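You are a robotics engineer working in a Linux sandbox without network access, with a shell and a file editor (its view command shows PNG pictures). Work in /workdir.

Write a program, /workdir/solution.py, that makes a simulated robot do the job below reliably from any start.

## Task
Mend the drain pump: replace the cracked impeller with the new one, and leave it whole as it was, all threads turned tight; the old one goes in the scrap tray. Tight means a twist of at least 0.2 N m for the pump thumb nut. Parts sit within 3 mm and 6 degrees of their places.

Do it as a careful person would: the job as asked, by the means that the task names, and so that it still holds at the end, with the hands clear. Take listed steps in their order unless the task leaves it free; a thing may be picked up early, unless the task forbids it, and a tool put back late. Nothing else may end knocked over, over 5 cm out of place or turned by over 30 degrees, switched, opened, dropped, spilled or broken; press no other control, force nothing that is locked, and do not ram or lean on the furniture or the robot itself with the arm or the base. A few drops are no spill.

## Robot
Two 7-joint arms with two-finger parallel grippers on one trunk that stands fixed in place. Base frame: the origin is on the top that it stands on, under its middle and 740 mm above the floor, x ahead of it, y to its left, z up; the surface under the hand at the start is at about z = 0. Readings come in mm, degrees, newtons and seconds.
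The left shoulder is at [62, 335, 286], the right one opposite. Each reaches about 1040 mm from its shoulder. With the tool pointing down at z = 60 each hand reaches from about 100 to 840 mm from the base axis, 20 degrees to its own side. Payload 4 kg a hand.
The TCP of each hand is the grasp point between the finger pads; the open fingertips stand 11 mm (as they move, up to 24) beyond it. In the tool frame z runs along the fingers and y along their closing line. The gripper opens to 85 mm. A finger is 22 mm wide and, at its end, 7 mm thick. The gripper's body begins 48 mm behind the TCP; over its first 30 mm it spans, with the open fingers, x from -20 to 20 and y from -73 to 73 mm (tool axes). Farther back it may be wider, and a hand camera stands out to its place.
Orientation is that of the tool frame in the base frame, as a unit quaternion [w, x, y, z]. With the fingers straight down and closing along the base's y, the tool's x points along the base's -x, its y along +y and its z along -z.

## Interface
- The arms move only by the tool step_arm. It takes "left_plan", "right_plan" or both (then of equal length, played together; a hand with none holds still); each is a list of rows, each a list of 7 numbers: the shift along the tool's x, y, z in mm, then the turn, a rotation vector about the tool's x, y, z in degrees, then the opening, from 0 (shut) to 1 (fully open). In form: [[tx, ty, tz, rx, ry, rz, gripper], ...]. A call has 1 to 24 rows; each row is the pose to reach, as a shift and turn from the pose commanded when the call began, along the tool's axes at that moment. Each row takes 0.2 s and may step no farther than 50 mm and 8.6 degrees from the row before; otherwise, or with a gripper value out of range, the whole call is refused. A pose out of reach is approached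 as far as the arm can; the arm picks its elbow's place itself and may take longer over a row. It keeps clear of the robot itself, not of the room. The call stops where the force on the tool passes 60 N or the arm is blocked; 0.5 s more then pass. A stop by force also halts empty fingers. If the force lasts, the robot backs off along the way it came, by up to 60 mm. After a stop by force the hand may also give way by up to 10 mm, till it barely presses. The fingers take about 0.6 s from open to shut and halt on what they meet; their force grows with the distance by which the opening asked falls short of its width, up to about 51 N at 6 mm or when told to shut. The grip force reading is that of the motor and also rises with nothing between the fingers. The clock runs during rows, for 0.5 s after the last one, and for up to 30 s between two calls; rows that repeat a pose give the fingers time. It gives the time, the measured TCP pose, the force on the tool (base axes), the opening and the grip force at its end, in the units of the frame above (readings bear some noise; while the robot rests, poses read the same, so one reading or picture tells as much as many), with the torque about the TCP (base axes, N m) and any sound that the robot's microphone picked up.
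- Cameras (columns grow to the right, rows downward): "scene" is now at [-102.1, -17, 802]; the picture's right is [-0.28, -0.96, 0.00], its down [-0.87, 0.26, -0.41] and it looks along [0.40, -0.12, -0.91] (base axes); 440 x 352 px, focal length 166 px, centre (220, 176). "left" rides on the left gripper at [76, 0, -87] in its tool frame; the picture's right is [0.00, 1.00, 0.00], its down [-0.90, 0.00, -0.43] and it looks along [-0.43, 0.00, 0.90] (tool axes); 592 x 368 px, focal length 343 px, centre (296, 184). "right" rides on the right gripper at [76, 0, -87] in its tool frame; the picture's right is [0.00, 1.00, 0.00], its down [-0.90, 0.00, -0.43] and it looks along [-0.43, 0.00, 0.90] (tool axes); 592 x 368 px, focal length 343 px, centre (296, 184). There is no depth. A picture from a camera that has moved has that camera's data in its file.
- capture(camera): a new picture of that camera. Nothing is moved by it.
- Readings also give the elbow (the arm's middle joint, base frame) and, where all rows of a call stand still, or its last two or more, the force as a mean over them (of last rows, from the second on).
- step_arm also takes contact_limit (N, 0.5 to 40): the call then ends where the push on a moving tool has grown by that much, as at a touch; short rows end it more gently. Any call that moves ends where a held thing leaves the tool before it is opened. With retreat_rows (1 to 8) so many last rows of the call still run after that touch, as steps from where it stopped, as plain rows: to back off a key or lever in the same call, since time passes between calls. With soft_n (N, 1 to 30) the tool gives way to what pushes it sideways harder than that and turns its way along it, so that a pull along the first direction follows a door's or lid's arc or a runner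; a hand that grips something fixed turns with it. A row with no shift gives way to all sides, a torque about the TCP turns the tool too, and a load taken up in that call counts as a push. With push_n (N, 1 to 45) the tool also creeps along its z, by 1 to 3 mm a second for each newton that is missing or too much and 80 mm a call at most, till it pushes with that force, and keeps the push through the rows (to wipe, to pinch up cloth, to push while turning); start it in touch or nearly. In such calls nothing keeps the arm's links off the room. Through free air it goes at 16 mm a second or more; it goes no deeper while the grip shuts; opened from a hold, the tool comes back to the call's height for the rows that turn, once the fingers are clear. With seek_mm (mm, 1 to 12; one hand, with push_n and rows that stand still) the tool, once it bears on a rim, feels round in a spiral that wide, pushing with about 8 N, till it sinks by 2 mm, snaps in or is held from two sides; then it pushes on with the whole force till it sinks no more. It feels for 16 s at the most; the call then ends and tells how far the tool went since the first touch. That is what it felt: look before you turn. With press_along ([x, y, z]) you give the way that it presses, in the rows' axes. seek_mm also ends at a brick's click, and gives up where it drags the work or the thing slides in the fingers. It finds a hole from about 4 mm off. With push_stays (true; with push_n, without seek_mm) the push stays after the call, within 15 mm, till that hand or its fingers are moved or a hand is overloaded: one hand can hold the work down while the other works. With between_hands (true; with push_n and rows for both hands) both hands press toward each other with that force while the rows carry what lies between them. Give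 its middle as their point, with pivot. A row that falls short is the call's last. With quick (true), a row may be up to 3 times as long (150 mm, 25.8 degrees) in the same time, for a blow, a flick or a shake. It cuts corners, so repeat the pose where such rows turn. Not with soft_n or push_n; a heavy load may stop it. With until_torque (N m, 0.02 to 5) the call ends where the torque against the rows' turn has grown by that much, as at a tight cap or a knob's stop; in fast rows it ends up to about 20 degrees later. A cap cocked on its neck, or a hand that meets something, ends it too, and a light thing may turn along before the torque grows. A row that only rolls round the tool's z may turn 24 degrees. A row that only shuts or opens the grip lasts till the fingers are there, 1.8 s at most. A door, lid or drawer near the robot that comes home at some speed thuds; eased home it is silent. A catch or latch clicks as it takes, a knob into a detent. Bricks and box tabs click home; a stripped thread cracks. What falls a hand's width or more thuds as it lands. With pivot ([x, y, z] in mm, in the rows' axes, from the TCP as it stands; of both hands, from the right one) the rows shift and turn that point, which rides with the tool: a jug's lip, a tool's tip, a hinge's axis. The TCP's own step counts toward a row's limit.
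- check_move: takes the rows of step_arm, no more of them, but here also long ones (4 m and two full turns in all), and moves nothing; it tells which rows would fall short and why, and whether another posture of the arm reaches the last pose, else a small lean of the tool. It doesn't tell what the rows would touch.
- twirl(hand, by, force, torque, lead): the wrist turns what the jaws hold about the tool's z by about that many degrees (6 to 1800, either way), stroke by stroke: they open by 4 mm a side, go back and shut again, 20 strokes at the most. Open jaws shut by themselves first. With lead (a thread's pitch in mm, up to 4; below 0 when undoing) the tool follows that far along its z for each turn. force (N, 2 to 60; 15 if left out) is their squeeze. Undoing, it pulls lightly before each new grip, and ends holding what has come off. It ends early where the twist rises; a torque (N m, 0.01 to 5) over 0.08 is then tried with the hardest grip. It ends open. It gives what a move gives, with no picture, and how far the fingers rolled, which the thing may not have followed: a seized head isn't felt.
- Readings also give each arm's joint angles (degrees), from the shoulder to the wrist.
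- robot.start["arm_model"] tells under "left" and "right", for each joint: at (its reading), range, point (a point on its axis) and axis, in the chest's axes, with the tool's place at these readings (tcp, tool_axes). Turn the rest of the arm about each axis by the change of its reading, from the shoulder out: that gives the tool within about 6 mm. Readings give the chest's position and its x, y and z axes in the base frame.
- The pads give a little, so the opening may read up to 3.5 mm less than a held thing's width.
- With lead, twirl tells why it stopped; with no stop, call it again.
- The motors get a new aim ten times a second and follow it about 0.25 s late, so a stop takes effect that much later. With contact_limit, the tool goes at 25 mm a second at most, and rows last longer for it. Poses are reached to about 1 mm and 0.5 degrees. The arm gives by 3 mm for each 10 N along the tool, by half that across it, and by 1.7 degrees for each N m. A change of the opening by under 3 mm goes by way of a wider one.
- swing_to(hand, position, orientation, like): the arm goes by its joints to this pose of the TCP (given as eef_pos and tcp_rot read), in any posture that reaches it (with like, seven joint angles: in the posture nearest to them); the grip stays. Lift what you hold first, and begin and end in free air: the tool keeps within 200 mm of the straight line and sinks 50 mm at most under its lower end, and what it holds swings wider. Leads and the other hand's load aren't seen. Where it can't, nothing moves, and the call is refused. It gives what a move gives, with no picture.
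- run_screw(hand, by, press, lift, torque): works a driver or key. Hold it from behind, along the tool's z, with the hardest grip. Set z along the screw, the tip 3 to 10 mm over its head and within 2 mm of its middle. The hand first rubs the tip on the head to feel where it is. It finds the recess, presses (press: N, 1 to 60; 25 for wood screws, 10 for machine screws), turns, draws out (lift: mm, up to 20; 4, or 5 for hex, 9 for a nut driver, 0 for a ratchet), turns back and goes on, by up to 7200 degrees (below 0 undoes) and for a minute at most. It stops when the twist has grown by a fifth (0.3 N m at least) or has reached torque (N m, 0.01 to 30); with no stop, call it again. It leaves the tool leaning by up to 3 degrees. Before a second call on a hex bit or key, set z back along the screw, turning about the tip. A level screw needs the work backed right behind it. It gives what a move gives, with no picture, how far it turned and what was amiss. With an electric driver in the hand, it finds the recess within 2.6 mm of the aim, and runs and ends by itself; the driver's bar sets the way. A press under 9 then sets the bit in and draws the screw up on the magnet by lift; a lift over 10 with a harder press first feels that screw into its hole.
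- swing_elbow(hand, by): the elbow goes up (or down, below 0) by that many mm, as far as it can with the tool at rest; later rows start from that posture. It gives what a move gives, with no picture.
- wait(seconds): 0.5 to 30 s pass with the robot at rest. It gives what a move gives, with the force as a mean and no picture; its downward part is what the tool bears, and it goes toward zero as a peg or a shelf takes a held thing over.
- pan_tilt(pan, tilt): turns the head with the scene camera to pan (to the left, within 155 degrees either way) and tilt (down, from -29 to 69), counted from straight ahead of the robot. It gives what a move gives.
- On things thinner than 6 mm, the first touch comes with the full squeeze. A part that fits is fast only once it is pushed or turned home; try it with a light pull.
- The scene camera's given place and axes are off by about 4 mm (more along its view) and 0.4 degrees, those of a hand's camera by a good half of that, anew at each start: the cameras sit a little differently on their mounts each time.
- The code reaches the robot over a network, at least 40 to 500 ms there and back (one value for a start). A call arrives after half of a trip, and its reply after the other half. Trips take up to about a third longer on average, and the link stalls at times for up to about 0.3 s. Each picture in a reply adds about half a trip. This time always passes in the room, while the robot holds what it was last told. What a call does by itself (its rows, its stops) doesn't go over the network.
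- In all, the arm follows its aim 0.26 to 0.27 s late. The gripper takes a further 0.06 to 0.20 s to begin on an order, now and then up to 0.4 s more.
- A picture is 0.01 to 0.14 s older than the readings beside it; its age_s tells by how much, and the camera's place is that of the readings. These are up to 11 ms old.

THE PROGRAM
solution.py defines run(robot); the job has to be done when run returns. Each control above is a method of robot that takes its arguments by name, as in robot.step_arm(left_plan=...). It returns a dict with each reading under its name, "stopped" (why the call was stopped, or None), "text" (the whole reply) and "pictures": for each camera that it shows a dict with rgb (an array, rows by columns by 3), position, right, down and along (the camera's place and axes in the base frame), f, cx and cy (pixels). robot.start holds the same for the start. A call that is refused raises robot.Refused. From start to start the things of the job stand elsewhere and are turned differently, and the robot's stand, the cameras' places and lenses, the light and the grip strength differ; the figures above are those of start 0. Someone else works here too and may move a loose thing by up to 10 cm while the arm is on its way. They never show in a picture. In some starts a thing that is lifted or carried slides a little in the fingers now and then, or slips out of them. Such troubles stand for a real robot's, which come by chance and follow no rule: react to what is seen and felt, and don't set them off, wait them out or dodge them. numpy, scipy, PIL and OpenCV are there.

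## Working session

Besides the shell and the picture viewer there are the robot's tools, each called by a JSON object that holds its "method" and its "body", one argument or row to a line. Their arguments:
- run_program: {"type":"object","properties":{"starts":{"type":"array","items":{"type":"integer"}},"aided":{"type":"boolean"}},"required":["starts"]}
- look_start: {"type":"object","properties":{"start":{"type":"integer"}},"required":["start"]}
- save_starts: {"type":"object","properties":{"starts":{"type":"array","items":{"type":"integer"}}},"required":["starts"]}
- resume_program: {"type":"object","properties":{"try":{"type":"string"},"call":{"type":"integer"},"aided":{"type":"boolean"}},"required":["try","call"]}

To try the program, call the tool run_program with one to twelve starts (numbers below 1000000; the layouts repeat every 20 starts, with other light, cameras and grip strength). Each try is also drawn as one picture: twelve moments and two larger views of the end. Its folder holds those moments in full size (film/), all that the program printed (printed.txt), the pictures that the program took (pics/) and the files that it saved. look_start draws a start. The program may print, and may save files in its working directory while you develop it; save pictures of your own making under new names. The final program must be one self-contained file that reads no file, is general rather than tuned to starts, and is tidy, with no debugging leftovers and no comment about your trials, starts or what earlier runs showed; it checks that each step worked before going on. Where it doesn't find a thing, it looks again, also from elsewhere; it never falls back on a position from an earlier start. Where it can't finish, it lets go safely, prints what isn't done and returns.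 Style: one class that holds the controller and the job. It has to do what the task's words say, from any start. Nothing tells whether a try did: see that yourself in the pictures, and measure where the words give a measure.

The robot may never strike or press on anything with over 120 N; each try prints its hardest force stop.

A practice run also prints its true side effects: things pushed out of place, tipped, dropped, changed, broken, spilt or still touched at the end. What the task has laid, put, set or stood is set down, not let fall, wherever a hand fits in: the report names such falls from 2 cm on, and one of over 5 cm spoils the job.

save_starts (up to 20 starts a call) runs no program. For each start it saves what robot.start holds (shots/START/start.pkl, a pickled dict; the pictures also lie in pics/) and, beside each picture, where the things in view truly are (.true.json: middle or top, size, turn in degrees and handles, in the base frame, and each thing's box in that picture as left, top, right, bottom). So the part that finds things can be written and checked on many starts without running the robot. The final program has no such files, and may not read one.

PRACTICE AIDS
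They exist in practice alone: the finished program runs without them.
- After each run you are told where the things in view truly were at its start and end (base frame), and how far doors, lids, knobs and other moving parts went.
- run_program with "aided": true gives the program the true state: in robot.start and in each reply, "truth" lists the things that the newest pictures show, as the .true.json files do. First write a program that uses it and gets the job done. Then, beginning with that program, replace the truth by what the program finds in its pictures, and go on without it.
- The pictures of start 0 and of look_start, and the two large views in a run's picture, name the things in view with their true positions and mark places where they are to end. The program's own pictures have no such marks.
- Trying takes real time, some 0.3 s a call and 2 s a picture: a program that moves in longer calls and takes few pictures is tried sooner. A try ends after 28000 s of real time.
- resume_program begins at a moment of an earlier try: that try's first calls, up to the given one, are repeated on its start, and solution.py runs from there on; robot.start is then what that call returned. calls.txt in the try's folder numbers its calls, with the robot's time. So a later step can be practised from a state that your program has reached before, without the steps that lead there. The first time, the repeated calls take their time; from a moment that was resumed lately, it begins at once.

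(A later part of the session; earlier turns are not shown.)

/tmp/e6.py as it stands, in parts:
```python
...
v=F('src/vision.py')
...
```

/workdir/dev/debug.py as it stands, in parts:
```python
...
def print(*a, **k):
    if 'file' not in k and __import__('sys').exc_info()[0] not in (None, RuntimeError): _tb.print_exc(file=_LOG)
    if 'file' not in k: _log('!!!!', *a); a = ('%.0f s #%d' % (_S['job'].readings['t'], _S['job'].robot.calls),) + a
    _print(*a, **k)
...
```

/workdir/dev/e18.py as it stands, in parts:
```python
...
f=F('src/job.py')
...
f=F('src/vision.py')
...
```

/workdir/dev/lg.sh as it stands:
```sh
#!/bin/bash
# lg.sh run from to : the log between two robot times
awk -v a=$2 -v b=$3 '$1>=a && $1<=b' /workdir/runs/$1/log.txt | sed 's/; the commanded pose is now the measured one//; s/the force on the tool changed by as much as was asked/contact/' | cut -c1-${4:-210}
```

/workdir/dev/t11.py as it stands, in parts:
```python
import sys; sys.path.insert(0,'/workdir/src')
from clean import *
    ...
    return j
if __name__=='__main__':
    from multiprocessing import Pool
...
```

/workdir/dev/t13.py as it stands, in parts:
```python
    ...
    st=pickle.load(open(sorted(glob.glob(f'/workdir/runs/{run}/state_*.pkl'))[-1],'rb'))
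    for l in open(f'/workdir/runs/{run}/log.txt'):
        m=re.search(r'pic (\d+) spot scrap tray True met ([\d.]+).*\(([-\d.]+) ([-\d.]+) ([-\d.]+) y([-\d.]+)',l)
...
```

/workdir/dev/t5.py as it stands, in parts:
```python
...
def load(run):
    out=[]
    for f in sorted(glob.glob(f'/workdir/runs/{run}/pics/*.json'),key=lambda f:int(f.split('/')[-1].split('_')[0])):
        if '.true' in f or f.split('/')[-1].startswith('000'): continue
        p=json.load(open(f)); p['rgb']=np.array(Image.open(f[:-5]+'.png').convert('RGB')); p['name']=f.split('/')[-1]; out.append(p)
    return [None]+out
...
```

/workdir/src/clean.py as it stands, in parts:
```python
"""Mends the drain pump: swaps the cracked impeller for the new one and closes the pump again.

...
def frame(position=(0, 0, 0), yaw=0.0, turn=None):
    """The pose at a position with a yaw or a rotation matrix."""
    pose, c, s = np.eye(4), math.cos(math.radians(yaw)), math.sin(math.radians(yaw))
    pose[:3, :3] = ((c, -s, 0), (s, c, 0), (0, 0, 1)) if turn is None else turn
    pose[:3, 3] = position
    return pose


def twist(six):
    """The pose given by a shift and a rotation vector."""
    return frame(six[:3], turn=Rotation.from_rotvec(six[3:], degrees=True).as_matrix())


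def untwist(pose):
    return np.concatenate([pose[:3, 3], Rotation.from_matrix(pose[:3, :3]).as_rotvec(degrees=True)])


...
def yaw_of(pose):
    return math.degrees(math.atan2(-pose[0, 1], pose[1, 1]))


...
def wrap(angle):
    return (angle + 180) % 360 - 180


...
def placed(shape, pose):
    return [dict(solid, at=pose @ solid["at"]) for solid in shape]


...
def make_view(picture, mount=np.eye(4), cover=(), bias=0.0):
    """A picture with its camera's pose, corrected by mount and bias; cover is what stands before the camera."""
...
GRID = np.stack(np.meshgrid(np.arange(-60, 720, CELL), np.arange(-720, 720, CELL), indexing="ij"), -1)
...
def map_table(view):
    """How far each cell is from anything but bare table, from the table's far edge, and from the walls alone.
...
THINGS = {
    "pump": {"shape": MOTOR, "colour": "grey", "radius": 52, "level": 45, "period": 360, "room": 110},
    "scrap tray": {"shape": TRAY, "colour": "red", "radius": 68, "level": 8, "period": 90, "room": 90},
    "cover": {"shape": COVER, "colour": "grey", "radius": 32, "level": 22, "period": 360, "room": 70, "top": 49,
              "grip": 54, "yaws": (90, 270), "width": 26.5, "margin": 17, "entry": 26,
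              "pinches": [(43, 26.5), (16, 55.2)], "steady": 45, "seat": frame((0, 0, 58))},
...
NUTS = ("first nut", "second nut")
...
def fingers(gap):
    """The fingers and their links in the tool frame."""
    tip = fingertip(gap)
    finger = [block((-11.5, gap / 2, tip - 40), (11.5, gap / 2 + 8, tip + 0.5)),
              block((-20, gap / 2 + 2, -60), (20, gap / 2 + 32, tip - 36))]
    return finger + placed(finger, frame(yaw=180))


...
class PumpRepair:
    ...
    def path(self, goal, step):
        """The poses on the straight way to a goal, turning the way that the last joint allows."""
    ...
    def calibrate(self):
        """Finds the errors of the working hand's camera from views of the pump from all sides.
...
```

```bash
cd /workdir && grep -h "mount" runs/0[23]*/log.txt | cut -c1-200
```

```text
 517.8    mount [ 1.99 -1.76  5.23  0.25 -0.14 -0.23] bias [-0.84  1.06  0.  ] met 0.70 (149.4 -119.2 0.0 y-60.0 l0.0) TRUE [150.0, -119.0] z0.0 yaw -60.0 tilt 0
 600.2    mount [ 1.23 -1.84  4.89  0.2   0.07 -0.2 ] bias [-0.88  0.75  0.  ] met 0.71 (149.4 -119.1 0.0 y-60.0 l0.0) TRUE [150.0, -119.0] z0.0 yaw -60.0 tilt 0
 549.8  mount [ 1.51 -1.95  5.01  0.19 -0.03  0.08] bias [-0.92  0.87  0.  ] met 0.69 (149.4 -119.2 0.0 y-60.2 l0.0) TRUE [150.0, -119.0] z0.0 yaw -60.0 tilt 0
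 645.6  mount [ 1.83 -1.31  4.92  0.28 -0.11 -0.19] bias [-0.77  0.89  0.  ] met 0.72 (149.8 -118.9 0.0 y-60.1 l0.0) TRUE [150.0, -119.0] z0.0 yaw -60.0 tilt 0
  40.8    mount [-0.62 -0.27 -3.65  0.01  0.11  0.12] bias [-0.04 -0.14  0.  ] met 0.75 (387.9 -133.2 0.0 y-77.6 l0.0) TRUE [388.0, -133.0] z0.0 yaw -78.0 tilt 0
 464.2      mount [ 0.9   0.46 -0.08 -0.15  0.06  0.23] bias [-0.87 -0.56  0.  ] met 0.73 (384.4 -133.7 0.0 y-74.1 l0.0) TRUE [384.0, -133.0] z0.0 yaw -74.0 tilt 0
 793.7    #523 step_arm {'until_torque': 0.1} [365.6, -88.2, 110.5] F [-1.9, 1.7, 0.4] T -0.1 gap 25.9 q [35, 44, -32, 87, 26, 57, 68] elb [297, 169, 590] ['stopped in row 12 (left hand): the torque g
 805.8    #532 step_arm {'push_n': 12, 'until_torque': 0.36} [365.4, -88.3, 110.8] F [-0.1, -0.6, 0.3] T 0.01 gap 25.2 q [86, 51, 60, 90, -47, 67, 21] elb [94, 0, 545] ['stopped in row 10 (left hand):
 816.7    #539 step_arm {'push_n': 12, 'until_torque': 0.28} [365.0, -88.3, 110.6] F [-0.6, -0.9, 0.3] T -0.13 gap 25.5 q [91, 59, 74, 90, -58, 76, 6] elb [66, -34, 496] ['stopped in row 2 (left hand)
 987.7    #653 step_arm {'until_torque': 0.1} [392.7, -183.3, 110.6] F [1.9, -2.1, 1.2] T -0.05 gap 25.2 q [34, 63, -59, 63, 52, 78, 60] elb [370, 126, 480] ['stopped in row 12 (left hand): the torque
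 999.7    #662 step_arm {'push_n': 12, 'until_torque': 0.36} [393.3, -185.9, 110.5] F [-0.2, 0.0, 0.7] T -0.17 gap 25.4 q [70, 52, 28, 65, -24, 68, 14] elb [184, 19, 541] ['stopped in row 16 (left han
1014.2    #671 step_arm {'push_n': 12, 'until_torque': 0.28} [394.4, -186.3, 110.2] F [0.2, 0.2, 1.2] T -0.14 gap 25.0 q [79, 59, 53, 65, -45, 75, -7] elb [134, -24, 504] ['stopped in row 4 (left hand
  43.0    mount [-0.92  2.16 -3.81  0.25  0.16 -0.01] bias [0.79 0.71 0.  ] met 0.74 (211.1 216.6 0.0 y-75.9 l0.0) TRUE [211.0, 216.0] z0.0 yaw -76.0 tilt 0
  46.0    mount [-0.83  0.58  0.7  -0.18 -0.09 -0.18] bias [ 0.06 -0.28  0.  ] met 0.68 (214.7 -57.3 0.0 y-132.3 l0.0) TRUE [215.0, -57.0] z0.0 yaw -132.0 tilt 0
 572.9      mount [-0.43  0.64 -3.52 -0.08 -0.13  0.07] bias [-0.07 -1.02  0.  ] met 0.62 (209.8 -54.5 0.0 y-127.2 l0.0) TRUE [210.0, -54.0] z0.0 yaw -127.0 tilt 0
 909.3    #507 step_arm {'until_torque': 0.1} [241.3, -12.7, 110.6] F [-2.8, 2.1, 1.7] T -0.08 gap 25.2 q [106, 42, 68, 115, -48, 58, -35] elb [-9, 52, 593] ['stopped in row 2 (left hand): the torque 
 920.0    #516 step_arm {'push_n': 12, 'until_torque': 0.36} [242.1, -13.6, 109.0] F [0.6, 0.3, -0.1] T 0.03 gap 25.2 q [80, 28, 25, 114, -17, 41, 11] elb [100, 136, 656] ['stopped in row 15 (left han
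 933.9    #523 step_arm {'push_n': 12, 'until_torque': 0.28} [240.6, -12.0, 109.9] F [-0.7, 0.1, -0.2] T -0.07 gap 25.5 q [87, 29, 35, 115, -24, 43, -13] elb [75, 126, 652] ['stopped in row 3 (left ha
1126.8    #633 step_arm {'until_torque': 0.1} [183.5, -88.6, 110.9] F [0.0, -0.6, 0.2] T -0.03 gap 25.3 q [54, 35, -28, 104, 22, 47, 67] elb [203, 142, 634] ['stopped in row 12 (left hand): the torque
1141.3    #642 step_arm {'push_n': 12, 'until_torque': 0.36} [183.7, -88.9, 110.2] F [0.5, -2.0, 0.8] T -0.1 gap 25.3 q [98, 34, 36, 106, -26, 48, 17] elb [34, 95, 632] ['stopped in row 14 (left hand)
1154.8    #649 step_arm {'push_n': 12, 'until_torque': 0.28} [184.2, -88.5, 110.9] F [0.5, 0.2, 0.3] T -0.21 gap 25.3 q [110, 41, 57, 106, -42, 57, 2] elb [-26, 61, 598] ['stopped in row 3 (left hand)
  44.4    mount [ 1.11  0.23 -2.19  0.06 -0.01 -0.01] bias [-1.35 -0.17  0.  ] met 0.69 (244.9 14.1 0.0 y-90.1 l0.0) TRUE [245.0, 14.0] z0.0 yaw -90.0 tilt 0
 505.4      mount [-0.08 -3.1   0.46  0.17 -0.12  0.15] bias [-0.25  0.02  0.  ] met 0.68 (245.1 13.2 0.0 y-86.6 l0.0) TRUE [245.0, 13.0] z0.0 yaw -87.0 tilt 0
 876.8    #507 step_arm {'until_torque': 0.1} [246.0, 63.4, 110.4] F [-3.1, -1.2, -0.1] T -0.14 gap 25.2 q [27, 48, -61, 103, 48, 59, 38] elb [337, -197, 573] ['stopped in row 3 (right hand): the torq
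 886.7    #516 step_arm {'push_n': 12, 'until_torque': 0.36} [246.2, 64.9, 111.1] F [-0.7, -0.6, 1.3] T -0.09 gap 25.8 q [47, 34, -26, 104, 19, 46, 5] elb [220, -163, 637] ['stopped in row 8 (right ha
 896.3    #522 step_arm {'push_n': 12, 'until_torque': 0.28} [245.8, 65.2, 110.9] F [-0.4, -0.1, 0.4] T -0.08 gap 25.4 q [40, 37, -37, 104, 29, 48, 7] elb [253, -175, 627] ['stopped in row 4 (right ha
1091.2    #637 step_arm {'until_torque': 0.1} [234.5, -33.6, 110.6] F [0.4, -2.0, 1.1] T -0.11 gap 25.5 q [15, 41, -66, 120, 48, 52, 24] elb [324, -270, 609] ['stopped in row 3 (right hand): the torqu
1099.2    #644 step_arm {'push_n': 12, 'until_torque': 0.36} [235.1, -33.8, 110.8] F [0.5, -0.6, 0.9] T 0.03 gap 25.2 q [34, 27, -34, 121, 24, 39, -5] elb [217, -234, 662] ['stopped in row 9 (right ha
1112.8    #653 step_arm {'push_n': 12, 'until_torque': 0.28} [235.8, -34.7, 111.4] F [1.3, -1.0, 0.7] T -0.11 gap 26.1 q [23, 32, -49, 121, 36, 43, 3] elb [260, -252, 646] ['stopped in row 2 (right ha
 410.8  #146 step_arm {'until_torque': 0.1} [223.1, 170.4, 110.9] F [-0.7, -0.3, -0.5] T 0.02 gap 26.0 q [104, 52, 60, 87, -47, 69, -50] elb [-14, -1, 538] ['stopped in row 2 (right hand): the torque 
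 412.1  #148 step_arm {'until_torque': 0.1} [223.5, 170.2, 110.9] F [-1.2, -0.2, -0.7] T 0.0 gap 25.6 q [103, 52, 59, 87, -46, 68, -44] elb [-6, -5, 544] ['stopped in row 2 (right hand): the torque gr
 410.4  #143 step_arm {'until_torque': 0.1} [223.8, 169.3, 111.1] F [-0.1, -0.2, 1.0] T -0.03 gap 25.7 q [103, 52, 60, 87, -47, 68, -48] elb [-10, -3, 539] ['stopped in row 2 (right hand): the torque 
 423.8  #156 step_arm {'until_torque': 0.1} [223.6, 170.0, 111.5] F [0.7, 0.2, -1.0] T 0.01 gap 25.5 q [102, 50, 55, 87, -43, 66, -31] elb [3, -9, 551] ['stopped in row 4 (right hand): the torque grew
  41.2    mount [ 0.42  0.92  2.36  0.15  0.03 -0.1 ] bias [ 0.38 -0.1   0.  ] met 0.65 (153.7 -115.7 0.0 y-69.9 l0.0) TRUE [154.0, -116.0] z0.0 yaw -70.0 tilt 0
 738.8    #487 step_arm {'until_torque': 0.1} [127.6, -70.7, 110.2] F [-1.8, 0.9, 0.4] T -0.07 gap 24.9 q [118, 38, 56, 112, -40, 52, -55] elb [-56, 94, 616] ["left joints allow a turn about the tool'
 745.9    #494 step_arm {'push_n': 12, 'until_torque': 0.36} [126.7, -73.1, 109.9] F [-1.2, 1.3, 2.4] T -0.25 gap 25.3 q [88, 28, 11, 111, -8, 41, -4] elb [70, 128, 656] ["left joints allow a turn abo
 760.0    #503 step_arm {'push_n': 12, 'until_torque': 0.28} [124.6, -71.8, 110.9] F [-0.5, 0.1, 1.2] T -0.11 gap 25.1 q [107, 32, 38, 111, -27, 46, -18] elb [-1, 111, 640] ["left joints allow a turn 
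 935.2    #624 step_arm {'until_torque': 0.1} [167.4, -158.5, 110.4] F [0.0, -0.5, -1.5] T -0.01 gap 25.2 q [59, 42, -30, 91, 24, 54, 68] elb [206, 95, 602] ["left joints allow a turn about the tool's
 947.2    #633 step_arm {'push_n': 12, 'until_torque': 0.36} [169.6, -159.8, 111.5] F [1.2, 0.2, -0.6] T -0.01 gap 25.2 q [95, 39, 29, 93, -23, 53, 18] elb [43, 61, 610] ["left joints allow a turn abo
 960.3    #641 step_arm {'push_n': 12, 'until_torque': 0.28} [170.6, -159.1, 110.5] F [2.2, 0.8, -0.4] T -0.05 gap 25.2 q [102, 43, 42, 93, -33, 58, -5] elb [4, 46, 589] ["left joints allow a turn abo
  42.8    mount [-0.64  2.68 -3.52  0.37  0.07  0.11] bias [0.55 0.69 0.  ] met 0.73 (211.3 216.4 0.0 y-76.0 l0.0) TRUE [211.0, 216.0] z0.0 yaw -76.0 tilt 0
 845.5    #549 step_arm {'until_torque': 0.1} [195.8, 262.9, 110.6] F [0.0, -1.3, 0.8] T -0.13 gap 25.2 q [63, 54, -31, 64, 27, 68, -42] elb [216, -29, 533] ["right joints allow a turn about the tool'
 854.8    #558 step_arm {'push_n': 12, 'until_torque': 0.36} [196.2, 265.1, 110.9] F [-0.7, 0.1, 0.2] T -0.07 gap 26.1 q [61, 56, -37, 64, 32, 69, -48] elb [234, -31, 526] ["right joints allow a turn 
 866.8    #567 step_arm {'push_n': 12, 'until_torque': 0.28} [197.5, 266.6, 110.8] F [-2.6, 0.3, 0.7] T -0.11 gap 25.3 q [57, 60, -49, 63, 43, 74, -39] elb [263, -31, 506] ["right joints allow a turn 
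1250.6    #794 step_arm {'until_torque': 0.1} [215.3, 165.1, 111.2] F [1.6, 0.0, 1.3] T -0.07 gap 25.1 q [45, 51, -51, 86, 42, 64, 41] elb [294, -107, 554] ["right joints allow a turn about the tool's
1261.1    #803 step_arm {'push_n': 12, 'until_torque': 0.36} [214.0, 164.8, 110.6] F [0.3, -1.1, 0.0] T -0.01 gap 25.7 q [63, 41, -17, 87, 14, 54, -1] elb [189, -92, 603] ["right joints allow a turn a
1276.3    #812 step_arm {'push_n': 12, 'until_torque': 0.28} [215.0, 164.3, 112.0] F [1.0, 0.1, 1.4] T -0.11 gap 26.2 q [59, 42, -23, 87, 19, 55, 19] elb [208, -93, 598] ["right joints allow a turn ab
  44.9    mount [ 0.26 -1.72  1.7   0.29 -0.08 -0.03] bias [-0.96 -0.57  0.  ] met 0.73 (253.1 7.9 0.0 y-85.9 l0.0) TRUE [253.0, 8.0] z0.0 yaw -86.0 tilt 0
 487.4      mount [-0.11 -1.45 -2.69  0.02  0.21 -0.11] bias [-0.12 -0.21  0.  ] met 0.64 (253.7 5.3 0.0 y-82.8 l0.0) TRUE [254.0, 6.0] z0.0 yaw -83.0 tilt 0
 824.1    #512 step_arm {'until_torque': 0.1} [246.4, 54.9, 110.8] F [-0.2, -1.4, -0.8] T 0.0 gap 25.1 q [25, 50, -66, 105, 52, 62, 31] elb [349, -206, 561] ['stopped in row 3 (right hand): the torque
 833.5    #521 step_arm {'push_n': 12, 'until_torque': 0.36} [246.3, 56.4, 109.0] F [-1.7, -0.8, 2.1] T -0.26 gap 25.1 q [48, 33, -24, 106, 18, 44, -20] elb [218, -164, 640] ['stopped in row 17 (right
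 848.8    #530 step_arm {'push_n': 12, 'until_torque': 0.28} [246.6, 56.2, 111.1] F [-2.5, 0.7, -0.1] T -0.06 gap 25.0 q [32, 41, -49, 105, 38, 53, -7] elb [291, -189, 609] ['stopped in row 4 (right h
1036.7    #652 step_arm {'until_torque': 0.1} [248.4, -44.0, 110.9] F [1.4, -1.5, -0.1] T -0.09 gap 25.1 q [9, 46, -74, 120, 54, 58, 27] elb [359, -292, 582] ['stopped in row 2 (right hand): the torqu
1046.2    #661 step_arm {'push_n': 12, 'until_torque': 0.36} [248.5, -43.9, 109.3] F [-0.5, -0.6, 1.9] T -0.03 gap 25.2 q [33, 26, -31, 122, 22, 37, -24] elb [214, -237, 667] ['stopped in row 16 (righ
1059.7    #668 step_arm {'push_n': 12, 'until_torque': 0.28} [248.8, -43.6, 110.3] F [1.9, -1.3, 1.1] T -0.15 gap 25.2 q [17, 35, -56, 120, 41, 46, -14] elb [286, -267, 637] ['stopped in row 4 (right 
  40.8    mount [ 1.35  1.54 -2.48  0.05 -0.41 -0.09] bias [ 1.09 -0.7   0.  ] met 0.62 (370.6 71.3 0.0 y-96.2 l0.0) TRUE [371.0, 71.0] z0.0 yaw -96.0 tilt 0
 808.9    #528 step_arm {'until_torque': 0.1} [370.2, 120.2, 110.3] F [-2.3, 0.0, 0.2] T -0.03 gap 25.2 q [29, 55, -54, 79, 45, 69, 54] elb [363, -172, 526] ['stopped in row 2 (right hand): the torque
 817.7    #537 step_arm {'push_n': 12, 'until_torque': 0.36} [369.6, 121.6, 110.3] F [-1.5, -0.4, 1.7] T -0.19 gap 25.2 q [52, 43, -6, 81, 6, 56, -2] elb [240, -105, 595] ['stopped in row 14 (right ha
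 830.0    #544 step_arm {'push_n': 12, 'until_torque': 0.28} [368.8, 121.7, 110.2] F [-2.1, 0.1, 0.8] T -0.14 gap 25.2 q [38, 47, -33, 80, 27, 60, 12] elb [307, -146, 572] ['stopped in row 3 (right ha
1073.3    #716 step_arm {'until_torque': 0.1} [356.0, 28.4, 110.4] F [-0.5, -2.3, -0.2] T -0.02 gap 25.3 q [69, 36, 28, 100, -21, 50, -71] elb [157, -99, 624] ['stopped in row 12 (right hand): the tor
1085.9    #725 step_arm {'push_n': 12, 'until_torque': 0.36} [356.3, 30.0, 111.3] F [-0.5, -0.6, -0.5] T -0.08 gap 25.4 q [16, 49, -59, 98, 48, 62, -40] elb [367, -249, 563] ['stopped in row 16 (right
1099.8    #734 step_arm {'push_n': 12, 'until_torque': 0.28} [355.8, 30.2, 111.8] F [0.1, -0.1, -1.1] T -0.27 gap 25.3 q [11, 64, -81, 97, 65, 78, -20] elb [428, -270, 480] ['stopped in row 3 (right h
  45.8    mount [ 1.41 -2.72  4.89  0.01  0.24 -0.25] bias [-0.27  0.76  0.  ] met 0.66 (280.1 49.3 0.0 y-90.0 l0.0) TRUE [280.0, 49.0] z0.0 yaw -90.0 tilt 0
 542.4      mount [-1.04  0.76 -5.28 -0.07  0.03  0.01] bias [-0.22 -0.13  0.  ] met 0.58 (277.9 44.8 0.0 y-88.7 l0.0) TRUE [278.0, 45.0] z0.0 yaw -89.0 tilt 0
 880.5    #491 step_arm {'until_torque': 0.1} [284.7, 94.5, 111.2] F [-2.0, -0.2, 0.6] T -0.07 gap 25.4 q [33, 46, -49, 95, 39, 58, 37] elb [314, -176, 581] ['stopped in row 3 (right hand): the torque
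 891.3    #500 step_arm {'push_n': 12, 'until_torque': 0.36} [284.5, 95.5, 110.9] F [-1.7, -0.3, 0.6] T -0.16 gap 25.0 q [50, 37, -18, 96, 14, 49, 8] elb [226, -139, 623] ['stopped in row 7 (right han
 902.0    #507 step_arm {'push_n': 12, 'until_torque': 0.28} [285.1, 97.3, 111.0] F [-2.9, -0.5, 0.7] T -0.1 gap 25.3 q [46, 39, -26, 95, 21, 51, 5] elb [242, -148, 617] ['stopped in row 7 (right hand
1099.4    #623 step_arm {'until_torque': 0.1} [263.2, -0.6, 110.4] F [0.5, -0.1, -0.5] T -0.07 gap 25.3 q [80, 28, 29, 115, -20, 42, -56] elb [103, -133, 658] ['stopped in row 12 (right hand): the tor
1112.8    #632 step_arm {'push_n': 12, 'until_torque': 0.36} [263.5, -0.3, 110.6] F [0.6, 0.9, 3.7] T -0.13 gap 25.6 q [26, 35, -47, 113, 36, 47, -23] elb [278, -230, 632] ['stopped in row 11 (right h
1125.7    #640 step_arm {'push_n': 12, 'until_torque': 0.28} [263.8, -1.5, 110.6] F [-0.4, -0.7, 0.1] T -0.17 gap 26.2 q [23, 38, -52, 113, 40, 49, -4] elb [298, -239, 624] ['stopped in row 2 (right h
  45.1    mount [-1.24 -0.3  -0.03  0.16  0.07 -0.44] bias [0.03 0.01 0.  ] met 0.61 (344.3 -18.6 0.0 y-74.5 l0.0) TRUE [344.0, -18.0] z0.0 yaw -74.0 tilt 0
 567.9      mount [-0.09  1.44 -1.62  0.25 -0.31 -0.31] bias [ 1.28 -0.46  0.  ] met 0.70 (339.6 -25.1 0.0 y-65.7 l0.0) TRUE [340.0, -25.0] z0.0 yaw -66.0 tilt 0
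 850.5    #508 step_arm {'until_torque': 0.1} [319.9, 23.8, 111.0] F [-2.1, 1.0, 0.3] T -0.06 gap 25.3 q [93, 43, 68, 113, -48, 59, -29] elb [56, 38, 589] ['stopped in row 3 (left hand): the torque gr
 860.1    #517 step_arm {'push_n': 12, 'until_torque': 0.36} [319.4, 23.5, 110.8] F [-0.9, 0.0, 0.2] T -0.24 gap 26.1 q [68, 29, 26, 112, -19, 43, 14] elb [140, 140, 651] ['stopped in row 13 (left han
 872.3    #524 step_arm {'push_n': 12, 'until_torque': 0.28} [319.6, 23.8, 111.6] F [-1.6, 1.6, 2.7] T 0.01 gap 26.0 q [74, 30, 34, 112, -24, 45, -6] elb [127, 124, 648] ['stopped in row 3 (left hand)
1070.9    #649 step_arm {'until_torque': 0.1} [356.4, -66.1, 111.2] F [1.0, 1.0, -0.3] T -0.05 gap 25.2 q [86, 47, 56, 94, -43, 63, -43] elb [92, 18, 566] ['stopped in row 3 (left hand): the torque gr
1080.6    #658 step_arm {'push_n': 12, 'until_torque': 0.36} [357.5, -66.3, 110.0] F [1.2, -0.6, -0.2] T -0.1 gap 25.0 q [60, 37, 12, 93, -9, 50, 8] elb [192, 112, 620] ['stopped in row 16 (left hand)
1095.8    #667 step_arm {'push_n': 12, 'until_torque': 0.28} [359.4, -64.8, 110.9] F [1.1, 2.3, -0.6] T -0.03 gap 25.3 q [76, 41, 38, 94, -30, 56, -6] elb [133, 60, 600] ['stopped in row 3 (left hand)
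  48.2    mount [ 1.38 -0.33  2.07 -0.21 -0.11 -0.07] bias [1.22 0.27 0.  ] met 0.69 (347.4 97.4 0.0 y-115.2 l0.0) TRUE [347.0, 98.0] z0.0 yaw -115.0 tilt 0
 939.0    #495 step_arm {'until_torque': 0.1} [366.2, 144.3, 109.8] F [-1.1, 0.4, 1.6] T -0.09 gap 25.4 q [57, 45, 1, 77, -1, 58, 9] elb [224, -84, 585] ['stopped in row 7 (right hand): the torque gre
 952.4    #504 step_arm {'push_n': 12, 'until_torque': 0.36} [367.6, 146.7, 111.6] F [-0.4, 1.1, -0.1] T -0.08 gap 25.1 q [56, 45, -1, 76, 1, 59, 7] elb [229, -85, 582] ['stopped in row 12 (right hand
 967.7    #513 step_arm {'push_n': 12, 'until_torque': 0.28} [367.9, 147.9, 111.2] F [-0.8, 0.2, 0.8] T -0.07 gap 25.4 q [52, 46, -10, 76, 8, 59, 28] elb [250, -98, 582] ['stopped in row 3 (right hand
1197.0    #637 step_arm {'until_torque': 0.1} [314.0, 64.8, 111.1] F [-0.8, -0.3, -0.5] T -0.1 gap 25.3 q [24, 49, -58, 97, 47, 62, 42] elb [349, -211, 566] ['stopped in row 3 (right hand): the torque
1209.0    #646 step_arm {'push_n': 12, 'until_torque': 0.36} [314.5, 64.3, 110.2] F [-0.2, -0.3, -0.1] T -0.09 gap 25.2 q [46, 36, -16, 98, 12, 48, -11] elb [231, -156, 629] ['stopped in row 16 (right
1226.5    #655 step_arm {'push_n': 12, 'until_torque': 0.28} [314.8, 63.7, 110.5] F [0.1, -2.1, 3.1] T -0.07 gap 25.3 q [31, 42, -42, 98, 34, 54, 3] elb [302, -193, 604] ['stopped in row 3 (right hand
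```

```bash
cd /workdir && cat > dev/t18.py <<'EOF'
"""offline calibration with added mount errors"""
import sys; sys.path.insert(0,'/workdir/src')
from clean import *
import clean,pickle,glob,time,json,re
from PIL import Image
np.set_printoptions(precision=1,suppress=True,linewidth=200)
CAM=frame((76,0,-87),turn=Rotation.from_matrix(np.array([[0,1,0],[-.9026,0,-.4305],[-.4305,0,.9026]]).T).as_matrix())
def load(f):
    p=json.load(open(f)); p['rgb']=np.array(Image.open(f[:-5]+'.png').convert('RGB')); return p
class J(PumpRepair):
    tool=None; gap=85
    def travel(s,g): pass
    def viewing(s,*a): return np.eye(4)
    def facing(s,*a): return np.eye(4)
    def look_at(s,*a): return s.look()
    def look(s):
        p=load(s.pics.pop(0)); v=make_view(p); s.tool=v['pose']@np.linalg.inv(CAM)
        return make_view(p,s.err,placed(fingers(85),s.tool))
def case(a):
    run,seed=a
    log=open(f'/workdir/runs/{run}/log.txt').read()
    t=re.search(r'spot pump.*TRUE \[(.*?), (.*?)\] z\S+ yaw (\S+)',log); t=[float(x) for x in t.groups()]
    fs=sorted(f for f in glob.glob(f'/workdir/runs/{run}/pics/*.json') if 'true' not in f and not f.split('/')[-1].startswith('000'))
    j=J.__new__(J); j.mounts={}; j.hand='left'; j.held=None; j.fallen=set()
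    j.free,j.to_edge,j.to_wall=map_table(make_view(load(fs[0]))); j.bench=(j.to_edge>25)&(GRID[...,0]>70)
    j.fitted={name: THINGS[name]["seat"] for name in ("cracked impeller", "cover", *NUTS)}
    j.loose={'pump':frame((t[0]+5,t[1]-5,0))}; j.pics=fs[1:7]
    r=np.random.default_rng(seed+hash(run[-3:].strip('t_r').zfill(3).encode().hex().__len__())+int(re.sub(r'\D','',run)))
    j.err=twist(r.normal(size=6)*(3,3,3,.25,.25,.25)*(seed>0))
    t0=time.process_time()
    try:
        j.calibrate(); p=j.loose['pump']; m=untwist(j.mounts['left'][0])
        out='err %s yaw %.1f mount %s real %s'%(p[:2,3]-t[:2],wrap(yaw_of(p)-t[2]),m[:3],untwist(j.err@j.mounts['left'][0])[:3])
    except Exception as e: out='FAIL %r added %s'%(e,untwist(j.err)[:3])
    return '%s %d %s %.0fs'%(run,seed,out,time.process_time()-t0)
if __name__=='__main__':
    from multiprocessing import Pool
    n=int(sys.argv[1])
    with Pool(2) as p:
        for o in p.imap(case,[(r,s) for r in sys.argv[2:] for s in range(n)]): print(o,flush=True)
EOF
export OMP_NUM_THREADS=1; python dev/t18.py 4 034_start123 034_start121 034_start122 034_start126
```

```text
034_start123 0 FAIL RuntimeError('the views of the pump do not agree') added [-0. -0. -0.] 26s
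034_start123 1 FAIL RuntimeError('the pump is not where it was just seen') added [-2.4  1.7 -0.3] 21s
034_start123 2 FAIL RuntimeError('the views of the pump do not agree') added [6.4 1.4 3.5] 6s
034_start123 3 FAIL RuntimeError('the views of the pump do not agree') added [-1.7 -0.8  2. ] 34s
034_start121 0 err [ 0.7 -0.4] yaw -0.2 mount [ 1.4  1.5 -2.5] real [ 1.4  1.5 -2.5] 6s
034_start121 1 FAIL RuntimeError('the views of the pump do not agree') added [2.6 4.  0.6] 6s
034_start121 2 FAIL RuntimeError('the views of the pump do not agree') added [-2.3 -2.8 -3.2] 6s
034_start121 3 err [ 0.7 -0.4] yaw -0.2 mount [ 3.6 -0.1 -2.2] real [ 1.2  1.5 -2.5] 6s
034_start122 0 err [-0.2  1.1] yaw 0.0 mount [ 1.4 -2.7  4.9] real [ 1.4 -2.7  4.9] 6s
034_start122 1 FAIL RuntimeError('the pump is not where it was just seen') added [-2.3 -2.8 -3.2] 4s
034_start122 2 FAIL RuntimeError('the views of the pump do not agree') added [-2.4  1.7 -0.3] 7s
034_start122 3 FAIL RuntimeError('the views of the pump do not agree') added [6.4 1.4 3.5] 6s
034_start126 0 err [ 0.3 -0.6] yaw -0.5 mount [-1.2 -0.3 -0. ] real [-1.2 -0.3 -0. ] 7s
034_start126 1 FAIL RuntimeError('the views of the pump do not agree') added [0.1 3.  2.2] 6s
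034_start126 2 err [ 0.3 -0.6] yaw -0.5 mount [ 1.6  0.  -0.4] real [-1.3 -0.3 -0. ] 6s
034_start126 3 FAIL RuntimeError('the views of the pump do not agree') added [2.3 2.2 2.3] 6s
```

```bash
cd /workdir && dev/lg.sh 034_start121 590 665 200 | grep -v "step_arm\|lower short\|spot pump"; echo; dev/lg.sh 034_start121 838 925 200 | grep -v "step_arm\|lower short\|spot pump"; grep -n "^288\|^287\|^286\|^285" runs/034_start126/calls.txt | cut -c1-250
```

```text
 597.0    pic 52 fitted cover met 0.70 of 1 [] (0.0 0.0 58.2 y-0.0 l0.0) TRUE [352.0, 72.0] z58.0 yaw -92.0 tilt 0
 597.0  STEP ('first nut',) #387
 597.0  > fasten first nut right #387
 597.0    > fit first nut right #387
 597.0      > pick first nut right #387
 605.8        pic 53 spot first nut True met 0.92 of 1 [] (248.7 -17.3 0.0 y-180.0 l0.0) TRUE [249.0, -17.0] z0.0 yaw 45.0 tilt 0 0.1s
 609.1        pic 54 spot first nut True met 0.83 of 1 [] (248.8 -17.4 0.0 y-180.0 l0.0) TRUE [249.0, -17.0] z0.0 yaw 45.0 tilt 0 0.1s
 615.7        pic 55 hold 0 first nut  met 0.67 of 1 [] [ 0.59  0.19 31.4 ] (249.0 -17.8 0.0 y-180.0 l0.0) TRUE [249.0, -17.0] z0.0 yaw 45.0 tilt 0 0.1s
 617.6      > put pump 6 right #401
 620.9        pic 56 hold 2 first nut  met 0.68 of 4 [0.64 0.6  0.52] [ 0.59  0.61 29.46] (369.4 120.2 132.1 y177.5 l0.2) TRUE [369.0, 121.0] z132.0 yaw 43.0 tilt 0 0.2s
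 624.1        pic 57 hold 2 first nut SWUNG met 0.71 of 4 [0.66 0.57 0.46] [-1.32  0.4  30.72] (367.3 117.1 91.4 y177.5 l3.1) TRUE [368.0, 119.0] z93.0 yaw 43.0 tilt 0 0.1s
 624.1  !!!! Trouble: the first nut has swung round in the fingers
 624.1  > free_the_hand right #406
 624.1    free place first nut [264. 180.]
 624.1    > put 0 right #406
 633.2      pic 58 hold 2 first nut  met 0.72 of 4 [0.68 0.6  0.59] [-1.32  0.65 30.14] (262.3 179.6 7.5 y179.9 l0.2) TRUE [263.0, 181.0] z8.0 yaw 45.0 tilt 3 0.2s
 640.9  > fasten first nut right #417
 640.9    > fit first nut right #417
 640.9      > pick first nut right #417
 642.3        pic 59 spot first nut True met 0.91 of 1 [] (265.0 182.8 0.0 y-179.8 l0.0) TRUE [265.0, 183.0] z0.0 yaw 45.0 tilt 0 0.1s
 645.5        pic 60 spot first nut True met 0.82 of 1 [] (265.6 183.2 0.0 y-179.8 l0.0) TRUE [265.0, 183.0] z0.0 yaw 45.0 tilt 0 0.1s
 650.3        pic 61 hold 0 first nut  met 0.57 of 1 [] [-1.47  0.19 33.5 ] (265.8 182.2 -0.0 y-179.8 l0.0) TRUE [266.0, 182.0] z0.0 yaw 45.0 tilt 0 0.1s
 652.2      > put pump 6 right #426
 655.3        pic 62 hold 2 first nut  met 0.71 of 4 [0.64 0.58 0.48] [-1.47  0.4  33.34] (367.9 118.5 131.2 y177.5 l0.1) TRUE [368.0, 119.0] z131.0 yaw 43.0 tilt 0 0.2s
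 658.4        pic 63 hold 2 first nut  met 0.70 of 4 [0.66 0.54 0.47] [-1.47  0.45 32.77] (370.5 120.6 92.3 y177.5 l0.0) TRUE [370.0, 121.0] z92.0 yaw 43.0 tilt 0 0.2s

 842.5        pic 74 spot second nut True met 0.88 of 1 [] (337.5 -74.1 0.0 y-179.6 l0.0) TRUE [337.0, -74.0] z0.0 yaw 38.0 tilt 0 0.1s
 845.8        pic 75 spot second nut True met 0.81 of 1 [] (337.2 -74.1 0.0 y-179.6 l0.0) TRUE [337.0, -74.0] z0.0 yaw 38.0 tilt 0 0.1s
 852.4        pic 76 hold 0 second nut  met 0.70 of 1 [] [ 0.5   0.47 33.3 ] (337.1 -73.9 -0.0 y-179.6 l0.0) TRUE [337.0, -73.0] z0.0 yaw 38.0 tilt 0 0.1s
 854.3      > put pump 6 right #561
 857.0        pic 77 hold 2 second nut SWUNG met 0.63 of 4 [0.52 0.49 0.32] [-1.31  1.33 35.43] (356.6 24.3 127.3 y-157.6 l3.3) TRUE [358.0, 27.0] z129.0 yaw 60.0 tilt 0 0.1s
 857.0  !!!! Trouble: the second nut has swung round in the fingers
 857.0  > free_the_hand right #564
 857.0    free place second nut [213.  87.]
 857.0    > put 0 right #564
 866.0      pic 78 hold 2 second nut SWUNG met 0.63 of 4 [0.61 0.47 0.37] [-0.08  0.6  34.03] (210.9 89.3 9.3 y-150.2 l3.1) TRUE [211.0, 90.0] z9.0 yaw 68.0 tilt 3 0.1s
 872.9  > fasten second nut right #574
 872.9    > fit second nut right #574
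 872.9      > pick second nut right #574
 874.1        pic 79 spot second nut True met 0.93 of 1 [] (213.7 87.5 0.0 y-150.0 l0.0) TRUE [214.0, 88.0] z0.0 yaw 68.0 tilt 0 0.1s
 877.2        pic 80 spot second nut True met 0.83 of 1 [] (213.7 87.8 0.0 y-150.0 l0.0) TRUE [214.0, 88.0] z0.0 yaw 68.0 tilt 0 0.1s
 883.8        pic 81 hold 0 second nut  met 0.72 of 1 [] [-0.49  0.49 32.2 ] (213.3 87.1 0.0 y-150.0 l0.0) TRUE [213.0, 88.0] z0.0 yaw 68.0 tilt 0 0.0s
 885.7      > put pump 6 right #585
 889.4        pic 82 hold 2 second nut SWUNG met 0.74 of 4 [0.7  0.57 0.54] [-2.99 -0.01 33.85] (354.7 24.0 130.1 y-158.1 l3.2) TRUE [356.0, 26.0] z132.0 yaw 60.0 tilt 0 0.2s
 889.4  !!!! Trouble: the second nut has swung round in the fingers
 889.4  > free_the_hand right #589
 889.4    free place second nut [213.  87.]
 889.4    > put 0 right #589
 897.5      pic 83 hold 2 second nut  met 0.71 of 4 [0.7  0.61 0.44] [-2.99  0.31 33.76] (213.5 87.3 8.5 y-150.0 l0.4) TRUE [214.0, 89.0] z10.0 yaw 69.0 tilt 3 0.1s
 905.0  > fasten second nut right #599
 905.0    > fit second nut right #599
 905.0      > pick second nut right #599
 906.2        pic 84 spot second nut True met 0.91 of 1 [] (213.5 88.5 0.0 y-150.0 l0.0) TRUE [214.0, 89.0] z0.0 yaw 69.0 tilt 0 0.1s
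 909.4        pic 85 spot second nut True met 0.83 of 1 [] (213.9 88.7 0.0 y-150.0 l0.0) TRUE [214.0, 89.0] z0.0 yaw 69.0 tilt 0 0.1s
 915.8        pic 86 hold 0 second nut  met 0.69 of 1 [] [-0.31  0.48 33.5 ] (213.6 88.9 0.0 y-150.0 l0.0) TRUE [213.0, 89.0] z0.0 yaw 70.0 tilt 0 0.1s
 917.7      > put pump 6 right #610
 920.9        pic 87 hold 2 second nut  met 0.68 of 4 [0.65 0.57 0.54] [-0.31  0.88 33.21] (356.1 25.1 129.2 y-157.9 l0.2) TRUE [356.0, 25.0] z129.0 yaw 62.0 tilt 0 0.2s
 924.0        pic 88 hold 2 second nut  met 0.70 of 4 [0.67 0.53 0.42] [-0.31  0.46 32.73] (356.9 27.3 91.0 y-157.8 l0.3) TRUE [356.0, 28.0] z90.0 yaw 62.0 tilt 0 0.1s
285:285 495.6 s step_arm
286:286 496.5 s step_arm
287:287 498.6 s step_arm
288:288 500.0 s step_arm
```

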